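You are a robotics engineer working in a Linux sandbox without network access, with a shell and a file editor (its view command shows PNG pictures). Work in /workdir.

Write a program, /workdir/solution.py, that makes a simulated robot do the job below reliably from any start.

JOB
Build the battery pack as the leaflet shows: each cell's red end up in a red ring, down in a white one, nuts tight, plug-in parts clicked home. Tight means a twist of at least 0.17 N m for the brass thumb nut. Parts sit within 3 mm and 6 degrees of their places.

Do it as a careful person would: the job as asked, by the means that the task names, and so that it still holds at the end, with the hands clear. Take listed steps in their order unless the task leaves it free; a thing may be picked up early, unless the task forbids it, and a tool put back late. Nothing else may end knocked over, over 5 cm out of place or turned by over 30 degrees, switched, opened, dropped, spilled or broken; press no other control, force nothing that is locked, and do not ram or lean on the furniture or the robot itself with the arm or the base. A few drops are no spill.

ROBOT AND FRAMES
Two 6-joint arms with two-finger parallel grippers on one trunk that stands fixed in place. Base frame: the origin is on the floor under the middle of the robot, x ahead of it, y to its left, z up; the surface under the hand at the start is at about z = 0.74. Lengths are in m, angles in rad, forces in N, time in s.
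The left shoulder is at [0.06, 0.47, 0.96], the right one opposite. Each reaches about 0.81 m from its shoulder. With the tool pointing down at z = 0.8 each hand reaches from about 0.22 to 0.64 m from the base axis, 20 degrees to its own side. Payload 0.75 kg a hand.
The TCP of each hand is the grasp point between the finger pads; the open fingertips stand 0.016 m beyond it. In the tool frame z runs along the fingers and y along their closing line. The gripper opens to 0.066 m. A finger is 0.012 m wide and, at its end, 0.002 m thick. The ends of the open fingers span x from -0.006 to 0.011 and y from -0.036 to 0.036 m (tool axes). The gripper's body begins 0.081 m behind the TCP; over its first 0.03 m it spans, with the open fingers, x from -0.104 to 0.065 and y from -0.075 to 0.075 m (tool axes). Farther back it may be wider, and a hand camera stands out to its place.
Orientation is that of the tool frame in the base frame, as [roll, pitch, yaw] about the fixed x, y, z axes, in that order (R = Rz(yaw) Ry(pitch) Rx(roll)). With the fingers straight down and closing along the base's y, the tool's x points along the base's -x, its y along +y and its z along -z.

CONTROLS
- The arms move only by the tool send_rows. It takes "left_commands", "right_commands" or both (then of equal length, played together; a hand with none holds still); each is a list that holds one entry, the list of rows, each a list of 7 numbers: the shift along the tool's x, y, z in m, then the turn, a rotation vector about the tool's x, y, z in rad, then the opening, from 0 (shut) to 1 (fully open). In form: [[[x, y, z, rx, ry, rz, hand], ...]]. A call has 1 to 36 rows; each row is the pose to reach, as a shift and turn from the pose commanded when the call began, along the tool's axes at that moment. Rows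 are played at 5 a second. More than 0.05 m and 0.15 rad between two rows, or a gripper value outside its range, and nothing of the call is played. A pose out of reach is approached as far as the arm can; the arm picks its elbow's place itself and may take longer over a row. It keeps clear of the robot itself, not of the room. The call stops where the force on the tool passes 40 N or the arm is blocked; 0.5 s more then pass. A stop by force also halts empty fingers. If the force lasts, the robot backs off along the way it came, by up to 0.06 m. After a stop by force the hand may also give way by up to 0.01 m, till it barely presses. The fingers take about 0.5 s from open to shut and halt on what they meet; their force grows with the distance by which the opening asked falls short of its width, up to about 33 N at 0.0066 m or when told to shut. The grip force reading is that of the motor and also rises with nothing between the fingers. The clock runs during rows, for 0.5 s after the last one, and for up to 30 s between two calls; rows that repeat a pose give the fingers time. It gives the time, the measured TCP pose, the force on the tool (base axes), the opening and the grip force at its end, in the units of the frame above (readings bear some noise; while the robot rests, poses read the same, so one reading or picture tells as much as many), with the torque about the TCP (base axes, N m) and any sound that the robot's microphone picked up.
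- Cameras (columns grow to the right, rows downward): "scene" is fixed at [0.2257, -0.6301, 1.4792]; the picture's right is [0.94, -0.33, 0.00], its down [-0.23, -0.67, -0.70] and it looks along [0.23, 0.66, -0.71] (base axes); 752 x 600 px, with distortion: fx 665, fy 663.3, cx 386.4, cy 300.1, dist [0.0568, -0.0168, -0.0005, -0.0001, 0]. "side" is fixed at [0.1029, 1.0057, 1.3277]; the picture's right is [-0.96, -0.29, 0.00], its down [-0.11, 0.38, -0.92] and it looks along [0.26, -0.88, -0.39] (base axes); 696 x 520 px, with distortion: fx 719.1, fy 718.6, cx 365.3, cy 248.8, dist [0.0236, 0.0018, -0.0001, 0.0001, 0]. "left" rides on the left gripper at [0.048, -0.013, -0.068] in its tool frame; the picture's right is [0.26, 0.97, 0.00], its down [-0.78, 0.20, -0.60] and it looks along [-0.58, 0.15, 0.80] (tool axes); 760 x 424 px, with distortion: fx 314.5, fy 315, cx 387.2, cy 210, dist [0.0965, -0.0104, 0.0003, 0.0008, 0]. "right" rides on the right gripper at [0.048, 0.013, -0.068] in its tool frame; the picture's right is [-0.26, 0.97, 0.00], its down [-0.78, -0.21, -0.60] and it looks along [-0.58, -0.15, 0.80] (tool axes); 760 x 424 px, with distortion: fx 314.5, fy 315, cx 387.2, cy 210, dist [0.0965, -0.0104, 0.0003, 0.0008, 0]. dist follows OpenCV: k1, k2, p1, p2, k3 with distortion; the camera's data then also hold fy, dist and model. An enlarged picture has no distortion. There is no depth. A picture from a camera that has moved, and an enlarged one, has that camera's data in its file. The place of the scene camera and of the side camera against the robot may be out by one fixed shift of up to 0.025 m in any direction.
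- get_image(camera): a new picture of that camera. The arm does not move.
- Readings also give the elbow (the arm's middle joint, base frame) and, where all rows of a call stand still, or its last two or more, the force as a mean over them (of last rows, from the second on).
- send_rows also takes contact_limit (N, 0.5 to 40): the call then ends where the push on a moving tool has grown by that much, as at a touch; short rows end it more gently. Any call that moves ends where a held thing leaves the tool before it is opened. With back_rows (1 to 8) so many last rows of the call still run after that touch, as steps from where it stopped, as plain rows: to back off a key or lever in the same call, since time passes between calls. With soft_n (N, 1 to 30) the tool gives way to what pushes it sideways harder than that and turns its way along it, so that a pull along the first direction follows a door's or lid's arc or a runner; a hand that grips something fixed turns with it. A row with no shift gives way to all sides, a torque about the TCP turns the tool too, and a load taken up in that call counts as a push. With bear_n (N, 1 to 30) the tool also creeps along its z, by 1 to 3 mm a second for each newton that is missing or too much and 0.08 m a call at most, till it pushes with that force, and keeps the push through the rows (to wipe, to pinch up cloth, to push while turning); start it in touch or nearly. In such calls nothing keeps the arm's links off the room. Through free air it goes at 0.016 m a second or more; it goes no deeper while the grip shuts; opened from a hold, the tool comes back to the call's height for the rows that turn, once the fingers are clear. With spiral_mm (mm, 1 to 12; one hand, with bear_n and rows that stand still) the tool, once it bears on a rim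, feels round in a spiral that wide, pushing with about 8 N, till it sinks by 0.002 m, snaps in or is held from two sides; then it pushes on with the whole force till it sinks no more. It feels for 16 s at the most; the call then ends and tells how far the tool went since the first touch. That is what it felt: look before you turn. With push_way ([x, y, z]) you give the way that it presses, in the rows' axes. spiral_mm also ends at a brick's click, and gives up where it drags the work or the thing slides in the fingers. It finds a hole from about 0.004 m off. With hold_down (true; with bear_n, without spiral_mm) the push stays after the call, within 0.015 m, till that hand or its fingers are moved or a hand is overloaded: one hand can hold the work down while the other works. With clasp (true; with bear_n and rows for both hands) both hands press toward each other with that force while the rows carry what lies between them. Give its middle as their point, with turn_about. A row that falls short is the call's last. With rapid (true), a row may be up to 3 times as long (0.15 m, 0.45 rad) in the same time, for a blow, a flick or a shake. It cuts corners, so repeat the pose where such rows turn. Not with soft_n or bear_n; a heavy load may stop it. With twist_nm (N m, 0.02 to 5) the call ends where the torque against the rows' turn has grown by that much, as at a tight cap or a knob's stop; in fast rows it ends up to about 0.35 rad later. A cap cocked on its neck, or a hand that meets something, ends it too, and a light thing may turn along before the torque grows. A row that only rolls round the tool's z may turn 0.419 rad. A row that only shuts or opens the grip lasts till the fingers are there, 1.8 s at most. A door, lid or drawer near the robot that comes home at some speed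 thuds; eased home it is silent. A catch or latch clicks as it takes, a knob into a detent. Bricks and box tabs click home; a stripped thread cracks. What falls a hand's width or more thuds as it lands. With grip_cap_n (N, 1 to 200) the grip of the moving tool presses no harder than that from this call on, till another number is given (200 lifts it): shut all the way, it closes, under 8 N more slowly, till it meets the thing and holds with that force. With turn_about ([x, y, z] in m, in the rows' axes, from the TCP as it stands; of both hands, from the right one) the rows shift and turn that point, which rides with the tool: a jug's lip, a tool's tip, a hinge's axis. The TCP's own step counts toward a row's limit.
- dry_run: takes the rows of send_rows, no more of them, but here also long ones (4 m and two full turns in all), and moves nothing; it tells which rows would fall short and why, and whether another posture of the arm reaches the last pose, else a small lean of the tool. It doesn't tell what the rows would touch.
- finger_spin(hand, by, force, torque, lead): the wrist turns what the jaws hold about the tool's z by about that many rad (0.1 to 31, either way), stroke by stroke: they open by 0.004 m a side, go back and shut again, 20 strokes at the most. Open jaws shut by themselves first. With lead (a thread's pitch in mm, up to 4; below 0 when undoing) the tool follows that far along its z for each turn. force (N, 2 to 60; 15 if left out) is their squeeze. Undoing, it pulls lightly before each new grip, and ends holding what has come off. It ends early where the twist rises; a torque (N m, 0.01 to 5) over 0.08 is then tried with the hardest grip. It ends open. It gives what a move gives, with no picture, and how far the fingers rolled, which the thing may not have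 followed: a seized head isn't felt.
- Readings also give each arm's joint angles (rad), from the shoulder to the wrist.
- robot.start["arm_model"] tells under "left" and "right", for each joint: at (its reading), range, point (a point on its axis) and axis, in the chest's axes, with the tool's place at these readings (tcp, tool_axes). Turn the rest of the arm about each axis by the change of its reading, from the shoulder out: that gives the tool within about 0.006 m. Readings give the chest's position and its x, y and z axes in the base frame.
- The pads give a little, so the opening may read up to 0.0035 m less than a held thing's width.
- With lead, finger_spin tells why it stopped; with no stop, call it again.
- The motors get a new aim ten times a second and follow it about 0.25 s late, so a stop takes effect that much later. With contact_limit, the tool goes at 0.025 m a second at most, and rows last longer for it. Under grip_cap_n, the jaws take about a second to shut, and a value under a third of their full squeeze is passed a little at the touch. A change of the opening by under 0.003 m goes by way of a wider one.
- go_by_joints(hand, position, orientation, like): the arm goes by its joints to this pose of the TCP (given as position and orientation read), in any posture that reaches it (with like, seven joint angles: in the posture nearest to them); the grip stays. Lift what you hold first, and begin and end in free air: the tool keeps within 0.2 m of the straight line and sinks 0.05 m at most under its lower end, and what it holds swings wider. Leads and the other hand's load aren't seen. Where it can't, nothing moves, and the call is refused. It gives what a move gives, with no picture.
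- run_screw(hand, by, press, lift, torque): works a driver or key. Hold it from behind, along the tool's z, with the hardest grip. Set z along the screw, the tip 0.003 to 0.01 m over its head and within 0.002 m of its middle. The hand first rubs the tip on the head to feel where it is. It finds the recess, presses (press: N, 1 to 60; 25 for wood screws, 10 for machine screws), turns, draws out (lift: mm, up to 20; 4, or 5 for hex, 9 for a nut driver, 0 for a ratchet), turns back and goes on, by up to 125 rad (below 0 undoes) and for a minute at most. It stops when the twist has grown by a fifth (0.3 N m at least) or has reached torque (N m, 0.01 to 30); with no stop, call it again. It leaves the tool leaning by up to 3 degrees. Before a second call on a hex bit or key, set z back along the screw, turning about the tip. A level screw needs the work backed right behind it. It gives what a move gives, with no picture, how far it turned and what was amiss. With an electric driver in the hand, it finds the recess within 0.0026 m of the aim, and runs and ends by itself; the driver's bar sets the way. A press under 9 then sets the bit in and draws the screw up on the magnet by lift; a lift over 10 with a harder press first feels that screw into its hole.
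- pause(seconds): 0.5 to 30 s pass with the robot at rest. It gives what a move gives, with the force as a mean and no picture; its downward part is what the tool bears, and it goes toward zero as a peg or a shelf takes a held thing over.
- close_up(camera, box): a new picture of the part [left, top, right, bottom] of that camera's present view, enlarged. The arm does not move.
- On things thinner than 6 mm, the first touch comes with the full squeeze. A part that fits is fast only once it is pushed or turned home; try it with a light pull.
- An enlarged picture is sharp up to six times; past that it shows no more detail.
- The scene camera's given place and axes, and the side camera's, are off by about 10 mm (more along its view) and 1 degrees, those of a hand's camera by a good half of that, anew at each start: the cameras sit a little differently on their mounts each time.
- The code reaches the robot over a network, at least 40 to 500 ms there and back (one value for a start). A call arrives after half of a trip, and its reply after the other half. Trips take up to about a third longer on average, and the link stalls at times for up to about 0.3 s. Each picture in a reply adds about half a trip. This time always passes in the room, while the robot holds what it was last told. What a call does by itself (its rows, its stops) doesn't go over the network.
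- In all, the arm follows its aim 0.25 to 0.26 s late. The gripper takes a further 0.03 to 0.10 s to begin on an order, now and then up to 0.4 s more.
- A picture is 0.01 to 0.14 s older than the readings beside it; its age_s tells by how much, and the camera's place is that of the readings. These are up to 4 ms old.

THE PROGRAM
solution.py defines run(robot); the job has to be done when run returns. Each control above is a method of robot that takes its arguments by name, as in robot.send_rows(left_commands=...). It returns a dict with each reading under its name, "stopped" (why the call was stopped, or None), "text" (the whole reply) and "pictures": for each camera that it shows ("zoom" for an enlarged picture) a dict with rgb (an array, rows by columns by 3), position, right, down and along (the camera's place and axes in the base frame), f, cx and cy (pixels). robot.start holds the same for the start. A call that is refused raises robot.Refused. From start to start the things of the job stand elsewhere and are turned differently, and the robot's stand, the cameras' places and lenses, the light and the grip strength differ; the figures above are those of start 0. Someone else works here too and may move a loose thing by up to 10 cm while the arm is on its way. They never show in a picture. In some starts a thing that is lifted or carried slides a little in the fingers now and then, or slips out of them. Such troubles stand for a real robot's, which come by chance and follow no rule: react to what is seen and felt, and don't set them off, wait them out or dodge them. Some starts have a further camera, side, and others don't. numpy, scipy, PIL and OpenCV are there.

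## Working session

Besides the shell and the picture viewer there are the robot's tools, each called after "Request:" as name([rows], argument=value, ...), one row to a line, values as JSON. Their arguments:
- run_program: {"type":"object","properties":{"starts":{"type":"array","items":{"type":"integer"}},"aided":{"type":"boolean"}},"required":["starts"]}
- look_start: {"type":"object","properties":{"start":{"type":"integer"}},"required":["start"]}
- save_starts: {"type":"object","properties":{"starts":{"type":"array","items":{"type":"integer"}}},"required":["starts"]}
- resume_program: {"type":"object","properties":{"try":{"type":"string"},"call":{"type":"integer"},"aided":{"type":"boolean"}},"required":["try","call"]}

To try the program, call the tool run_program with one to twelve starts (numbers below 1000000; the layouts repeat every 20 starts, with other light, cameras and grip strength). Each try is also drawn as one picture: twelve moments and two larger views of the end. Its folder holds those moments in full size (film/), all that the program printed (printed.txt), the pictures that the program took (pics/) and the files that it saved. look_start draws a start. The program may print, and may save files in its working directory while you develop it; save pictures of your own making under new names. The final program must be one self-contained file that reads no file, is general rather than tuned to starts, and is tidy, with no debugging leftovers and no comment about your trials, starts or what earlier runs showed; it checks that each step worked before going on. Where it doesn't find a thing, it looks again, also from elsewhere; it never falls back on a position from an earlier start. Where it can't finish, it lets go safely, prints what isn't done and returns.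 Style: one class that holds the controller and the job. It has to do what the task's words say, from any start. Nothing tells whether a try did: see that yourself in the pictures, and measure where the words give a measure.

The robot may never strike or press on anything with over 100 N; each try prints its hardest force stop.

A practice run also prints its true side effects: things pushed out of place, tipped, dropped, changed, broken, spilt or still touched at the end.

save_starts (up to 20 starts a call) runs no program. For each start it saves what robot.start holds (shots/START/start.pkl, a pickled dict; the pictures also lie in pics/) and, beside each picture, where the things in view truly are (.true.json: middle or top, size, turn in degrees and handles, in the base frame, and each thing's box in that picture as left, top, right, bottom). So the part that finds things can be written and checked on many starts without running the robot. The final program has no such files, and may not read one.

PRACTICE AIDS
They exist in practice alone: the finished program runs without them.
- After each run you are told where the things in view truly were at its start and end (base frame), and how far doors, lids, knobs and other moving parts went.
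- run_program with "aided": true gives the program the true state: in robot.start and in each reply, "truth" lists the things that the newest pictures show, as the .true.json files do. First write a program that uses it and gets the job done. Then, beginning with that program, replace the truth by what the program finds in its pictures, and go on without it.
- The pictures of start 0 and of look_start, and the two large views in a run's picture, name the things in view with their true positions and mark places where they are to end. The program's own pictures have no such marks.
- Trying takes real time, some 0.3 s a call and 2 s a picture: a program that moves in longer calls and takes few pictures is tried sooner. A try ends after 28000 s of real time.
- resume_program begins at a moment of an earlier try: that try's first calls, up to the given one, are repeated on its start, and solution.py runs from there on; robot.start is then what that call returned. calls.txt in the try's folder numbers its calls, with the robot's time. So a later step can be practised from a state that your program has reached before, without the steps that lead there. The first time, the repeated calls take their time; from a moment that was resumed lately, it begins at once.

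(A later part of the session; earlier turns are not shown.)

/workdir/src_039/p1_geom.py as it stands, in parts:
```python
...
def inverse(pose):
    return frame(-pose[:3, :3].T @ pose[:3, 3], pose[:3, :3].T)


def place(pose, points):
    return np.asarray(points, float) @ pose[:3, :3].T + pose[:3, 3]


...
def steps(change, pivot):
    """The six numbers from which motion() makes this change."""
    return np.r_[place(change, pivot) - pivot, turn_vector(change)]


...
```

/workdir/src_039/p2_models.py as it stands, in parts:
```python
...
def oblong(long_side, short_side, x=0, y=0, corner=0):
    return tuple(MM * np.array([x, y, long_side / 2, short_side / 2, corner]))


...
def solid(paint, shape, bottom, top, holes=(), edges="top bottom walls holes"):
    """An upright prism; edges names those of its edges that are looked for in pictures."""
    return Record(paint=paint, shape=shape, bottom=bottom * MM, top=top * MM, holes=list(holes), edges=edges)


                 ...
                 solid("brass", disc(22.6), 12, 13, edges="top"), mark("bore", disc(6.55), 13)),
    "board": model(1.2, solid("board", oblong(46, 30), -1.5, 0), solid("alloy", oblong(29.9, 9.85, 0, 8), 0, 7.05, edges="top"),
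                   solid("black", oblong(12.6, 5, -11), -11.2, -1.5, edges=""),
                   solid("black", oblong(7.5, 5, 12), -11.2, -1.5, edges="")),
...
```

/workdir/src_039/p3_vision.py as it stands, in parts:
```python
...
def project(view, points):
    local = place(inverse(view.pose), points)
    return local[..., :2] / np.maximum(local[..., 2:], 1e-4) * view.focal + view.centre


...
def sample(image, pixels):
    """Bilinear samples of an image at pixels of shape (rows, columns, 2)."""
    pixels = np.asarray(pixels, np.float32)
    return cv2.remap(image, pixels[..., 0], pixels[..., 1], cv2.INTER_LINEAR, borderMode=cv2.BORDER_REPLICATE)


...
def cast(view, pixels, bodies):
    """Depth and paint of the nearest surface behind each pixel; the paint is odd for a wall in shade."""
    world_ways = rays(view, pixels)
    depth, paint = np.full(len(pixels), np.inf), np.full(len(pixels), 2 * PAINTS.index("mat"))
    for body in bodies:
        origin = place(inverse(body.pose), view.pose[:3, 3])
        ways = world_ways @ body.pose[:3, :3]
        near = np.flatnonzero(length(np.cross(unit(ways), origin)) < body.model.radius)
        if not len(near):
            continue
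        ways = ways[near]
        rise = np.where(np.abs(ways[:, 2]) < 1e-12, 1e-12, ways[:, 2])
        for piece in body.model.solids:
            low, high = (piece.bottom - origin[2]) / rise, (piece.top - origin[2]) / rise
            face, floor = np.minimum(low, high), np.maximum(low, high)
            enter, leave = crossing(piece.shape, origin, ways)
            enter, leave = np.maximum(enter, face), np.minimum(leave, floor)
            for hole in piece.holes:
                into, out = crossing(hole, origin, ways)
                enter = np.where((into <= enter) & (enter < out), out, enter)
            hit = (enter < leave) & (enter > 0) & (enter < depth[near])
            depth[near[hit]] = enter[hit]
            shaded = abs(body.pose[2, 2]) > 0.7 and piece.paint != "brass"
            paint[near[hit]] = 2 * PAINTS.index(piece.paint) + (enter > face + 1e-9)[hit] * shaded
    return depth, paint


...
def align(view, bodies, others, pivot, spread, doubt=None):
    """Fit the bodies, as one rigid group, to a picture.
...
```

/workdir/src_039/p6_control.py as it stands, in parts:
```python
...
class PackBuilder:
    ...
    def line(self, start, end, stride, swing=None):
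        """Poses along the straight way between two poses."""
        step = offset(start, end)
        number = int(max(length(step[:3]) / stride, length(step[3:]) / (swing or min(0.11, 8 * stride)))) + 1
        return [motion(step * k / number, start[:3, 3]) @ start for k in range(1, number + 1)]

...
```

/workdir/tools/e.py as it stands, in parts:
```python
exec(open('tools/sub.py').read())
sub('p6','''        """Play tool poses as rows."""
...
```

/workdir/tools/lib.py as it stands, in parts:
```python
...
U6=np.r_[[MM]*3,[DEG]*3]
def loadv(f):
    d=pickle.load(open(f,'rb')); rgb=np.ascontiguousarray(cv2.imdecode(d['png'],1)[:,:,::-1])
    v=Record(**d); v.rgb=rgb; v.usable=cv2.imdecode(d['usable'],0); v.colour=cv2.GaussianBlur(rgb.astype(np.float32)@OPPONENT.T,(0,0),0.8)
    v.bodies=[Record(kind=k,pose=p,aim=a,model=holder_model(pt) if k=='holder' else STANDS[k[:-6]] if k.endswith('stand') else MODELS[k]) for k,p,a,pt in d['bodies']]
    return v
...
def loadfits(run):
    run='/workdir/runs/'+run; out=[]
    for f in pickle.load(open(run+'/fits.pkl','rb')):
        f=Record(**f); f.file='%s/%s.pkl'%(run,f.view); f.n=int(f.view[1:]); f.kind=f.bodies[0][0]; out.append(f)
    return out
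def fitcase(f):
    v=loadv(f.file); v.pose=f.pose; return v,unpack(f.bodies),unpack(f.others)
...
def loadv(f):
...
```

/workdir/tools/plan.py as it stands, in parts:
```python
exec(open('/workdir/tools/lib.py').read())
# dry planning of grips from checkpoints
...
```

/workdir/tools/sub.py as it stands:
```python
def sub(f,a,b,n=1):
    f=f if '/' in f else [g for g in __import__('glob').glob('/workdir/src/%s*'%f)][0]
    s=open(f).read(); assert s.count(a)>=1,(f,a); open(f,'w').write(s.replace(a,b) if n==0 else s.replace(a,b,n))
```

View /workdir/v/m.png

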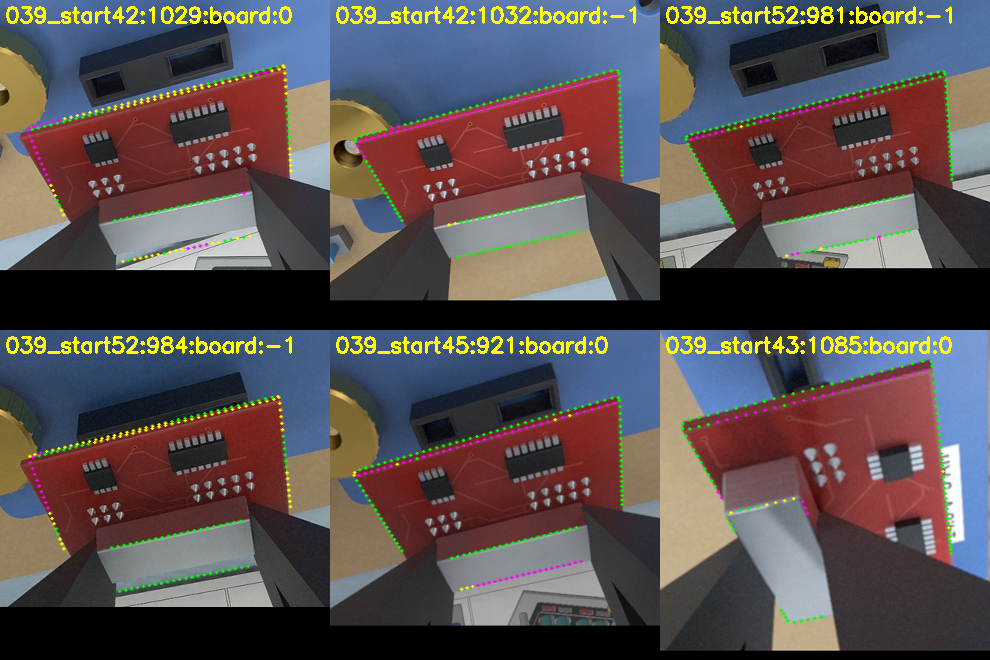

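```bash
cd /workdir; cat > tools/t.py <<'E'
exec(open('/workdir/tools/lib.py').read())
ims=[]
for run,n in (('039_start42',1020),('039_start47',1033)):
    f=[f for f in loadfits(run) if f.n==n and f.kind=='board'][-1]; v,b,o=fitcase(f)
    pose=f.result['change']@b[0].pose
    xs,ys=np.meshgrid(np.arange(-25,25,.1),np.arange(5,-17,-.1))
    px=project(v,place(pose,np.dstack([xs,ys,xs*0+1.6])*MM)); im=sample(v.rgb,px)[:,:,::-1].copy()
    for x in range(-20,21,5): cv2.line(im,((x+25)*10,0),((x+25)*10,12),(0,255,0)); cv2.putText(im,str(x),((x+25)*10-8,24),0,.4,(0,255,0))
    for y in range(0,-16,-5): cv2.line(im,(0,(5-y)*10),(12,(5-y)*10),(0,255,0)); cv2.putText(im,str(y),(12,(5-y)*10+4),0,.4,(0,255,0))
    ims.append(im)
    dark=(im.max(2)<75).astype(np.uint8); dark=cv2.morphologyEx(dark,cv2.MORPH_OPEN,np.ones((9,9)))
    for s in cv2.connectedComponentsWithStats(dark)[2][1:]: print(run,'x',s[0]/10-25,(s[0]+s[2])/10-25,'y',5-s[1]/10,5-(s[1]+s[3])/10)
a=np.vstack(ims); v=loadv('runs/039_start42/v1053.pkl'); b=v.rgb[:,:,::-1]; b=cv2.resize(b,(int(b.shape[1]*440/b.shape[0]),440))
cv2.imwrite('v/m.png',np.hstack([a,b]))
E
python3 tools/t.py
```

```text
039_start42 x 10.100000000000001 13.0 y 5.0 2.5
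039_start42 x -12.9 -2.8000000000000007 y -7.1 -11.399999999999999
039_start42 x 7.399999999999999 12.700000000000003 y -7.1 -11.399999999999999
039_start42 x -14.5 18.4 y -16.4 -17.0
039_start47 x 7.299999999999997 12.600000000000001 y -7.1 -11.399999999999999
039_start47 x -13.0 -2.8999999999999986 y -7.199999999999999 -11.399999999999999
```

View /workdir/v/m.png

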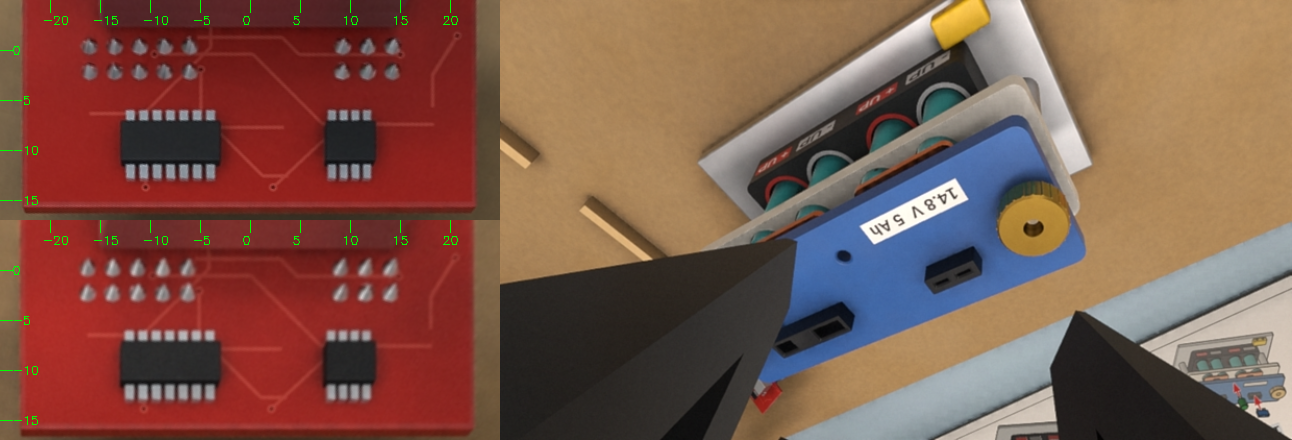

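```bash
cd /workdir; cat > tools/t.py <<'E'
exec(open('tools/sub.py').read())
sub('p2','''                   solid("black", oblong(12.6, 5, -11), -11.2, -1.5, edges=""),''','''                   solid("chip", oblong(10.1, 4, -7.9, -9.1), 0, 1.5), solid("chip", oblong(5.2, 4, 10, -9.1), 0, 1.5),
                   solid("black", oblong(12.6, 5, -11), -11.2, -1.5, edges=""),'''.replace('"chip"','"black"'))
sub('p3','piece.paint != "brass"','piece.paint not in ("brass", "board")')
E
python3 tools/t.py; cat > tools/t.py <<'E'
exec(open('/workdir/tools/lib.py').read())
for run in sorted(glob.glob('runs/039_*'))+['runs/038_start41']:
    run=run[5:]; first=None
    fs=[f for f in loadfits(run) if f.kind=='board' and f.doubt is None]
    for f in fs:
        v,b,o=fitcase(f)
        if f.why=='check_grip':
            if first is None: first=inverse(v.hand)@b[0].pose
            else: b[0].pose=v.hand@first
        r=align(v,b,o,f.pivot,f.spread,None)
        print(run[-2:],f.n,f.why[:6],round(f.result['share'],2),'->',round(r.share,2),round(r.count),(steps(r.change,f.pivot)/U6).round(1)) if f.why!='survey' or r.share<.6 else 0
E
python3 tools/t.py
```

```text
42 46 survey 0.56 -> 0.54 125 [ 0.5 -1.5 -0.3  0.   0.1 -0.1]
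42 1020 locate 0.99 -> 0.87 180 [-0.2  0.2  0.5 -0.3  0.2 -0.2]
42 1029 check_ 0.8 -> 0.8 132 [ 1.1 -0.1 -0.2  0.1  0.1 -0.3]
42 1032 check_ 0.73 -> 0.83 137 [ 1.  -0.  -0.5 -0.  -0.1 -0.3]
43 45 survey 0.42 -> 0.49 90 [ 1.2 -1.7 -0.1  0.1  0.1  1.3]
43 1076 locate 0.96 -> 0.76 143 [ 1.9 -0.3  0.6  0.   0.  -0. ]
43 1085 check_ 0.76 -> 0.8 103 [ 0.1  1.2 -0.1  1.   1.2 -0.1]
43 1088 check_ 0.75 -> 0.78 103 [ 0.1  1.1 -0.1  1.   1.3 -0.1]
44 45 survey 0.42 -> 0.52 94 [ 0.7 -1.3 -0.2  0.2  0.1  1.6]
44 1027 locate 0.93 -> 0.87 168 [ 0.7 -0.4 -0.7 -0.3  0.  -0. ]
44 1037 check_ 0.68 -> 0.77 124 [ 0.5  0.1  0.2 -0.6  0.4 -0.2]
44 1040 check_ 0.66 -> 0.76 121 [ 0.5  0.1  0.2 -0.6  0.3 -0.2]
45 45 survey 0.43 -> 0.53 96 [ 1.2 -1.3 -0.1  0.1  0.1  1.1]
45 911 locate 0.97 -> 0.87 185 [ 0.5 -0.8 -0.2 -0.3  0.1  0.3]
45 921 check_ 0.46 -> 0.7 115 [ 1.6  0.1 -0.3 -1.2  3.2 -0.3]
45 923 check_ 0.66 -> 0.75 123 [ 1.5  0.1 -0.1 -1.3  2.6 -0.3]
46 48 survey 0.42 -> 0.51 94 [ 1.  -1.8 -0.1  0.   0.1  1.9]
47 51 survey 0.42 -> 0.54 94 [ 1.8 -2.  -0.1  0.1  0.1  1.7]
47 1033 locate 1.0 -> 0.88 201 [ 1.9 -1.3 -0.  -0.1  0.1 -0. ]
47 1043 check_ 0.75 -> 0.82 133 [ 1.1 -0.1 -0.  -0.4  0.6 -0.2]
47 1046 check_ 0.76 -> 0.81 133 [ 1.1 -0.1  0.  -0.5  0.5 -0.2]
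48 46 survey 0.57 -> 0.55 129 [ 1.1 -1.2 -0.3  0.   0.1  0.8]
49 45 survey 0.42 -> 0.55 101 [ 0.8 -2.3 -0.1  0.1  0.1  0.6]
49 1084 locate 1.0 -> 0.86 153 [ 1.  -0.7  0.2 -0.3  0.3 -0.2]
49 1094 check_ 0.68 -> 0.77 128 [ 1.  -0.   0.4  0.4  3.3 -1.1]
49 1096 check_ 0.69 -> 0.76 127 [ 1.   0.   0.5  0.5  3.2 -1.1]
50 47 survey 0.59 -> 0.57 133 [ 0.2 -1.  -0.2  0.   0.1  0.3]
50 995 locate 1.0 -> 0.94 206 [-0.6  0.6  0.5 -0.1  0.2 -0.3]
50 1004 check_ 0.74 -> 0.89 101 [ 0.1  0.6 -0.1 -0.   1.1 -0.1]
50 1007 check_ 0.76 -> 0.91 104 [ 0.1  0.6 -0.1 -0.1  1.  -0. ]
51 47 survey 0.57 -> 0.58 132 [ 0.9 -1.4 -0.1 -0.   0.1  0.7]
51 972 locate 1.0 -> 0.88 187 [ 0.2 -0.4  0.5 -0.4  0.1 -0.4]
51 981 check_ 0.74 -> 0.8 135 [ 0.5 -0.   1.   0.1 -1.7  0.1]
51 984 check_ 0.78 -> 0.85 142 [ 1.5  0.2  0.3 -0.6  0.2  0.2]
52 46 survey 0.57 -> 0.56 129 [ 1.3 -0.9 -0.2 -0.   0.1  0.5]
52 971 locate 0.98 -> 0.88 181 [ 1.4  1.   0.3 -0.3  0.3 -0.2]
52 981 check_ 0.72 -> 0.79 132 [ 1.3  0.   0.6  0.2 -5.2 -0.1]
52 984 check_ 0.9 -> 0.67 110 [  0.1   0.    3.4  -0.7 -14.4  -0.5]
53 46 survey 0.42 -> 0.51 94 [ 1.3 -1.8 -0.1  0.1  0.1  1.4]
53 1051 locate 0.91 -> 0.76 176 [ 0.7  0.5  0.2 -0.1  0.1 -0. ]
53 1060 check_ 0.73 -> 0.86 94 [-0.  -0.4  0.   0.1 -1.  -0.1]
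53 1063 check_ 0.59 -> 0.73 88 [-0.2  0.2 -0.7  1.2 -0.9 -0.4]
41 49 survey 0.41 -> 0.55 92 [ 0.9 -1.9 -0.1  0.1  0.1  1. ]
41 1387 locate 0.99 -> 0.88 182 [ 1.2 -0.  -0.6 -0.1  0.2  0.8]
41 1395 check_ 0.72 -> 0.82 135 [ 0.7 -0.1  0.3 -0.1  0.1 -0.1]
41 1398 check_ 0.64 -> 0.74 122 [ 0.7 -0.1  0.2 -0.1  0.3 -0.1]
```

```bash
cd /workdir; cat > tools/t2.py <<'E'
exec(open('tools/sub.py').read())
sub('p2','''solid("alloy", oblong(29.9, 9.85, 0, 8), 0, 7.05, edges="top"),''','''solid("alloy", oblong(29.9, 9.85, 0, 8), 0, 7.05, edges=""),
                   solid("alloy", oblong(29.9, 8.85, 0, 7.5), 0, 7.05, edges="top"),''')
E
python3 tools/t2.py; sed -i "s/(steps(r.change,f.pivot)\/U6).round(1)) if f.why!='survey' or r.share<.6 else 0/(steps(r.change,f.pivot)\/U6).round(1),(np.sqrt(np.diag(r.spread))\/U6).round(1)[3:5]) if f.why=='check_grip' or r.share<.5 else 0/" tools/t.py; python3 tools/t.py
```

```text
42 1029 check_ 0.8 -> 0.83 117 [ 1.1 -0.1 -0.3  0.1  0.4 -0.3] [0.2 0.4]
42 1032 check_ 0.73 -> 0.8 115 [ 1.  -0.  -0.7  0.   0.8 -0.3] [0.3 0.5]
43 1085 check_ 0.76 -> 0.78 95 [ 0.1  1.2 -0.   1.   1.2 -0.1] [0.2 0.2]
43 1088 check_ 0.75 -> 0.76 94 [ 0.1  1.1 -0.   1.   1.3 -0.1] [0.2 0.3]
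44 1037 check_ 0.68 -> 0.83 117 [ 0.6  0.1 -0.  -0.7  1.3 -0.3] [0.3 0.6]
44 1040 check_ 0.66 -> 0.82 114 [ 0.6  0.1 -0.  -0.7  1.2 -0.3] [0.3 0.7]
45 921 check_ 0.46 -> 0.81 115 [ 1.6  0.1 -0.3 -1.2  3.2 -0.3] [0.2 0.5]
45 923 check_ 0.66 -> 0.81 115 [ 1.5  0.1 -0.2 -1.3  3.  -0.3] [0.2 0.5]
47 1043 check_ 0.75 -> 0.82 118 [ 1.2 -0.1 -0.2 -0.5  1.4 -0.3] [0.2 0.4]
47 1046 check_ 0.76 -> 0.82 118 [ 1.1 -0.1 -0.1 -0.6  1.  -0.2] [0.2 0.4]
49 1094 check_ 0.68 -> 0.82 119 [ 1.  -0.   0.3  0.4  3.6 -1.1] [0.2 0.4]
49 1096 check_ 0.69 -> 0.82 117 [ 1.   0.   0.5  0.4  3.4 -1.1] [0.2 0.5]
50 1004 check_ 0.74 -> 0.88 97 [ 0.1  0.6 -0.1 -0.   1.1 -0.1] [0.2 0.3]
50 1007 check_ 0.76 -> 0.91 100 [ 0.1  0.6 -0.1 -0.1  1.  -0. ] [0.2 0.3]
51 981 check_ 0.74 -> 0.77 113 [ 0.5 -0.   1.4 -0.3 -3.6 -0.2] [0.3 0.6]
51 984 check_ 0.78 -> 0.82 122 [ 1.5  0.2  0.1 -0.6  0.9  0.1] [0.2 0.4]
52 981 check_ 0.72 -> 0.84 122 [ 1.3  0.   0.5  0.2 -4.8 -0.2] [0.2 0.5]
52 984 check_ 0.9 -> 0.83 122 [ 1.3  0.   0.3  0.1 -4.7 -0.1] [0.2 0.5]
53 1060 check_ 0.73 -> 0.86 92 [-0.  -0.4  0.   0.1 -1.  -0.1] [0.2 0.3]
53 1063 check_ 0.59 -> 0.73 81 [-0.2  0.4 -0.8  1.4 -1.1 -0.4] [0.3 0.3]
41 1395 check_ 0.72 -> 0.84 120 [ 0.7 -0.1  0.1 -0.1  0.9 -0.1] [0.2 0.4]
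41 1398 check_ 0.64 -> 0.8 114 [ 0.7 -0.1  0.  -0.1  1.  -0.2] [0.2 0.4]
```

```bash
cd /workdir; sed -n '/SEAT plate/,$p' runs/039_start46/log.txt | grep -v " base v\|  step" | cut -c1-125 | sed -n '1,62p'
```

```text
441 t854 SEAT plate [-30.   0.  13.] 1.0
441 t854 hold plate left -0.19 10.4 42.0 90.0 [  0.  -11.   11.5]
444 t863 fit v0444 plate 0.12 14 [-21.4  -0.5  -2.    1.2   0.2   0.5] [0.7 0.4 0.8 0.4 0.7 0.5]
444 t863 TROUBLE the plate is not where it was
448 t872 fit v0448 holder 0.72 737 [ 0.3 -1.8  0.  -0.   0.  -0.1] [0.1 0.1 0.  0.  0.  0.1]
450 t878 fit v0450 plate 1.0 138 [-0.1 -1.6 -0.2  0.   0.1  1.1] [0.4 0.2 0.9 0.5 0.5 0.5]
450 t878 seen plate [507.2 153.8 746.4] 1 [np.float64(1.0)]
450 t878 SEAT plate [-30.   0.  13.] 1.0
450 t878 hold plate left -0.23 10.4 42.0 90.0 [  0.  -11.   11.5]
452 t883 fit v0452 plate 0.98 178 [-0.  -0.1  1.2 -0.  -0.2 -0. ] [0.1 0.  0.1 0.1 0.1 0.1]
457 t891 gripped plate 10.1
460 t897 fit v0460 plate 0.85 111 [0.4 0.  0.2 0.1 0.2 0.1] [0.1 0.  0.1 0.1 0.2 0.1]
460 t897 grip [-0.1  0.1 11.6] [-38.7  -0.1 -42.2]
460 t897 pack v0460 0.82 406 [ 0.4  0.6  0.6  0.3 -0.1  0. ] [0.1 0.1 0.1 0.1 0.1 0.1]
464 t902 fit v0464 plate 0.83 107 [ 0.  -0.  -0.   0.1 -0.1 -0. ] [0.1 0.  0.1 0.1 0.2 0.1]
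464 t902 grip [-0.1  0.  11.6] [-38.6  -0.2 -42.3]
464 t902 pack v0464 0.66 288 [ 0.  -0.2  0.4  0.1 -0.1 -0. ] [0.1 0.  0.1 0.1 0.1 0.1]
466 t905 entry
475 t918 pack v0475 0.89 153 [-0.4 -0.5  0.   0.2 -0.4  0.5] [0.1 0.1 0.1 0.1 0.1 0.1]
475 t918 fit v0475 plate 0.95 145 [ 0.7 -0.2  0.3 -0.3  0.3 -0.2] [0.2 0.  0.1 0.1 0.2 0.1]
475 t918 CHECKPOINT seat9 time 917.6 real 1379 cpu 67
475 t918 SEAT plate [30.  0. 13.] 1.0
475 t918 hold plate left 0.66 10.4 18.0 90.0 [  0.  -11.   11.5]
477 t927 fit v0477 plate 0.99 220 [ 0.  -0.1  1.1 -0.1 -0.3 -0. ] [0.1 0.  0.1 0.2 0.2 0.1]
481 t934 gripped plate 10.1
484 t940 fit v0484 plate 0.71 67 [ 0.1 -0.1  0.3  0.2 -0.1 -0.1] [0.1 0.1 0.1 0.2 0.2 0.2]
484 t940 grip [-8.1  0.  10.1] [-17.5  -0.2 -54.6]
491 t952 hold plate right 0.49 41.3 15.0 180.0 [ 0.  0. 11.]
494 t960 fit v0494 plate 0.96 218 [-0.5  0.9 -0.6  0.1 -0.2  0.2] [0.1 0.1 0.1 0.2 0.2 0.1]
498 t968 gripped plate 41.3
501 t974 fit v0501 plate 0.73 119 [ 0.1  1.7  0.2  0.  -0.1  1.7] [0.1 0.1 0.1 0.1 0.3 0.3]
501 t974 grip [ 0.2 -0.1  4.9] [-14.6   0.1 -55.4]
501 t974 pack v0501 0.74 229 [-0.7  1.4 -0.5  0.   0.1 -0.4] [0.1 0.1 0.2 0.1 0.1 0.1]
504 t978 fit v0504 plate 0.53 77 [ 0.1  0.  -0.1 -0.1 -0.  -0.1] [0.1 0.1 0.1 0.2 0.3 0.3]
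504 t978 grip [ 0.1 -0.2  4.9] [-14.7   0.1 -55.4]
504 t978 pack v0504 0.72 210 [-0.1 -0.5  0.5  0.4  0.1 -0.1] [0.  0.1 0.1 0.1 0.1 0.1]
507 t984 entry
516 t996 pack v0516 0.33 115 [-0.8  0.3 -0.  -0.1 -0.2  0.1] [0.1 0.1 0.2 0.3 0.1 0.1]
516 t996 fit v0516 plate 0.06 13 [-6.4  3.8 -1.2 -0.4  1.5 -0.5] [0.1 0.3 0.3 1.1 1.1 0.6]
518 t1000 pack v0518 0.75 461 [-0.8  0.1  0.1 -0.  -0.1 -0.2] [0.1 0.1 0.2 0.1 0.1 0.1]
518 t1000 fit v0518 plate 0.04 8 [ 0.6 -1.2  0.4  4.1 -5.9  0.9] [0.5 0.4 2.2 2.  2.2 0.4]
520 t1004 pack v0520 0.57 255 [ 0.1  0.4 -0.9  0.2  0.   0. ] [0.1 0.1 0.3 0.1 0.1 0.1]
520 t1004 fit v0520 plate 0.11 24 [-6.3  4.7  0.3 -3.8 17.2  4.4] [0.3 1.1 1.3 2.6 1.3 0.5]
522 t1008 pack v0522 0.81 458 [-0.1 -0.5  0.2  0.1 -0.3  0.2] [0.1 0.1 0.2 0.1 0.1 0.1]
522 t1008 fit v0522 plate 0.14 30 [-7.5 -9.7  2.7  1.5 -0.5  0.3] [0.6 0.5 2.5 1.8 2.4 0.4]
522 t1008 TROUBLE the plate is not seen in its seat
527 t1020 fit v0527 holder 0.75 732 [ 0.9 -0.6  0.   0.   0.   0.1] [0.1 0.1 0.  0.  0.  0.1]
530 t1030 fit v0530 plate 0.33 41 [-6.2 -1.9 -0.2 -0.   0.  -0.3] [0.4 0.4 1.  0.5 0.5 0.7]
530 t1030 seen plate [387.7 -49.3 746.6] -100 [np.float64(0.33)]
532 t1032 fit v0532 plate 0.0 0 [0. 0. 0. 0. 0. 0.] [4.  4.  1.  0.5 0.5 8. ]
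532 t1032 seen plate [547.9  -5.8 746.6] -178 [0.0]
532 t1032 fit v0532 plate 0.48 80 [ 0.2  0.1  0.2 -0.1 -0.   0.8] [0.5 0.2 1.  0.5 0.5 0.6]
532 t1032 seen plate [378.5 -51.5 746.8] -11 [np.float64(0.48)]
532 t1032 SEAT plate [30.  0. 13.] 1.0
532 t1032 hold plate right 0.73 10.4 12.0 90.0 [  0.  -11.   11.5]
534 t1036 fit v0534 plate 0.57 116 [-4.8  0.9 11.6 -0.5  0.1  0.1] [0.1 0.  0.2 0.3 0.3 0.1]
538 t1043 gripped plate 0.0
538 t1043 TROUBLE the fingers missed the plate
544 t1056 fit v0544 holder 0.75 735 [-0.2  0.   0.   0.   0.   0. ] [0.1 0.1 0.  0.  0.  0.1]
544 t1056 SEAT plate [30.  0. 13.] 1.0
544 t1056 hold plate right 0.74 10.4 12.0 90.0 [  0.  -11.   11.5]
547 t1067 fit v0547 plate 0.65 152 [ 0.1 -1.9  0.   0.3 -0.2  3.2] [0.1 0.  0.2 0.3 0.2 0.1]
```

```bash
cd /workdir; wc -l src/*; cat solution.py; cat tools/devrun.py; ls runs | tail -15
```

```text
   88 src/p1_geom.py
  174 src/p2_models.py
  260 src/p3_vision.py
  100 src/p4_arm.py
  164 src/p5_find.py
  419 src/p6_control.py
  338 src/p7_work.py
  121 src/p8_fasten.py
   97 src/p9_job.py
 1761 total
exec(open('/workdir/tools/devrun.py').read())
def run(robot): dev(robot,lambda d:d.build())
# development harness: logs calls, saves views and checkpoints
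import pickle,json,glob,sys,time,os,traceback,shutil
os.makedirs('src',exist_ok=True)
for f in sorted(glob.glob('/workdir/src/p[0-9]*.py')): shutil.copy(f,'src/')
SRC=''.join(open(f).read()+'\n' for f in sorted(glob.glob('src/p[0-9]*.py')))
open('all.py','w').write(SRC)
exec(compile(SRC,'all.py','exec'))
np.set_printoptions(precision=1,suppress=True,linewidth=200)
cv2.setNumThreads(1)
U6=np.r_[[MM]*3,[DEG]*3]
def kind_of(b): return getattr(b,'kind',None) or min(STANDS,key=lambda k:abs(STANDS[k].radius-b.model.radius))+' stand'
FITS=[]; align0=align
def align(view,bodies,others,pivot,spread,doubt=None):
    r=align0(view,bodies,others,pivot,spread,doubt)
    pack=lambda bs:[(kind_of(b),b.pose,getattr(b,'paints',None) or ['white']*8) for b in bs]
    FITS.append(dict(view=view.name,pose=view.pose,bodies=pack(bodies),others=pack(others),pivot=pivot,spread=spread,doubt=doubt,result=vars(r).copy(),why=sys._getframe(2).f_code.co_name))
    return r
shifted0=shifted
def shifted(bodies,change): return [Record(**{**vars(b),'pose':change@b.pose}) for b in bodies]
class Dev(PackBuilder):
    def __init__(s,robot,resume=None):
        s.clicks=0; s.seen=set(); s.n=0; s.t=0; s.nv=0; s.logf=open('log.txt','w'); s.trace=[]; s.t0=time.time()
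        if resume is None: super().__init__(robot)
        else:
            now=robot.start.get('time') or robot.pause(seconds=.5)['time']
            f=sorted(glob.glob(resume),key=lambda g:abs(pickle.load(open(g,'rb'))['t']-now))
            s.__dict__.update(pickle.load(open(f[0],'rb'))); s.robot=robot; s.reply=robot.start; s.take_readings(robot.start)
            for p in s.parts: p.model=MODELS[p.kind]
            s.holder.model=holder_model(s.holder.paints)
            for st,(k,sp) in zip(s.seats[8:],SEATS): st.kind=k; st.local=frame(MM*np.array(sp))
            for st in s.seats: st.height=getattr(st,'height',0); st.tight=getattr(st,'tight',False)
            for a in s.arms: a.free_sag=getattr(a,'free_sag',a.sag)
            s.home=getattr(s,'home',s.holder.pose)
            s.note('resumed',f[0])
    def note(s,*a):
        print('%d t%.0f'%(s.n,s.t),*[round(float(x),2) if isinstance(x,(float,np.floating)) else x for x in a],file=s.logf,flush=True)
    def call(s,control,**k):
        r=super().call(control,**k); s.n+=1; s.t=r.get('time',s.t); s.reply=r if 'left_force' in r else getattr(s,'reply',None)
        x=[l for l in r['text'].split('\n') if l.strip() and not l.startswith(('left_','right_','chest','time')) and 'joints allow' not in l]
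        if control not in('get_image','close_up') and (r.get('stopped') or tuple(x) not in s.seen or 'heard' in r['text']): s.note('REPLY',control,r.get('stopped'),'|',x); s.seen.add(tuple(x))
        if 'truth' in r: s.truth=r['truth']
        return r
    def drive(s,arm,path,learning=1.0,**k):
        a0=arm.angles; sag=arm.sag.copy(); fr=arm.ways.copy()
        r=super().drive(arm,path,learning,**k); free=learning>0
        s.trace.append(dict(n=s.n,side=arm.side,start=a0,path=np.array(path),end=arm.angles,sent=arm.sent,sag=sag,fr=fr,free=free,miss=offset(arm.pose,hand_pose(arm.chain,arm.errors,path[-1])),F=r[arm.side+'_force'],M=r[arm.side+'_ft_torque']))
        return r
    def look(s,arm,points=None,margin=10*MM):
        v=super().look(arm,points,margin); bodies=(); v.name='v%04d'%s.n
        pickle.dump(dict(png=cv2.imencode('.png',v.rgb[:,:,::-1],[16,1])[1],usable=cv2.imencode('.png',v.usable)[1],focal=v.focal,centre=v.centre,pose=v.pose,side=arm.side,hand=arm.pose,width=arm.width,mat=arm.mat,level=s.level,angles=arm.angles,
            bodies=[(kind_of(b),b.pose,any(b is c for c in bodies),getattr(b,'paints',None)) for b in s.bodies()]),open(v.name+'.pkl','wb'))
        return v
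    def checkpoint(s,name):
        d={k:v for k,v in s.__dict__.items() if k not in('robot','logf','trace','reply','t0')}
        pickle.dump(d,open('cp_%s.pkl'%name,'wb')); s.note('CHECKPOINT',name,'time',s.t,'real %.0f cpu %.0f'%(time.time()-s.t0,time.process_time()))
    def finish(s):
        pickle.dump(s.trace,open('trace.pkl','wb')); pickle.dump(FITS,open('fits.pkl','wb')); s.checkpoint('end')
def dev(robot,body,resume=None):
    d=Dev(robot,resume)
    try: body(d)
    except Exception:
        d.note(traceback.format_exc()); print(traceback.format_exc().splitlines()[-1])
    d.finish()
037_start4
038_start40
038_start41
039_start42
039_start43
039_start44
039_start45
039_start46
039_start47
039_start48
039_start49
039_start50
039_start51
039_start52
039_start53
```

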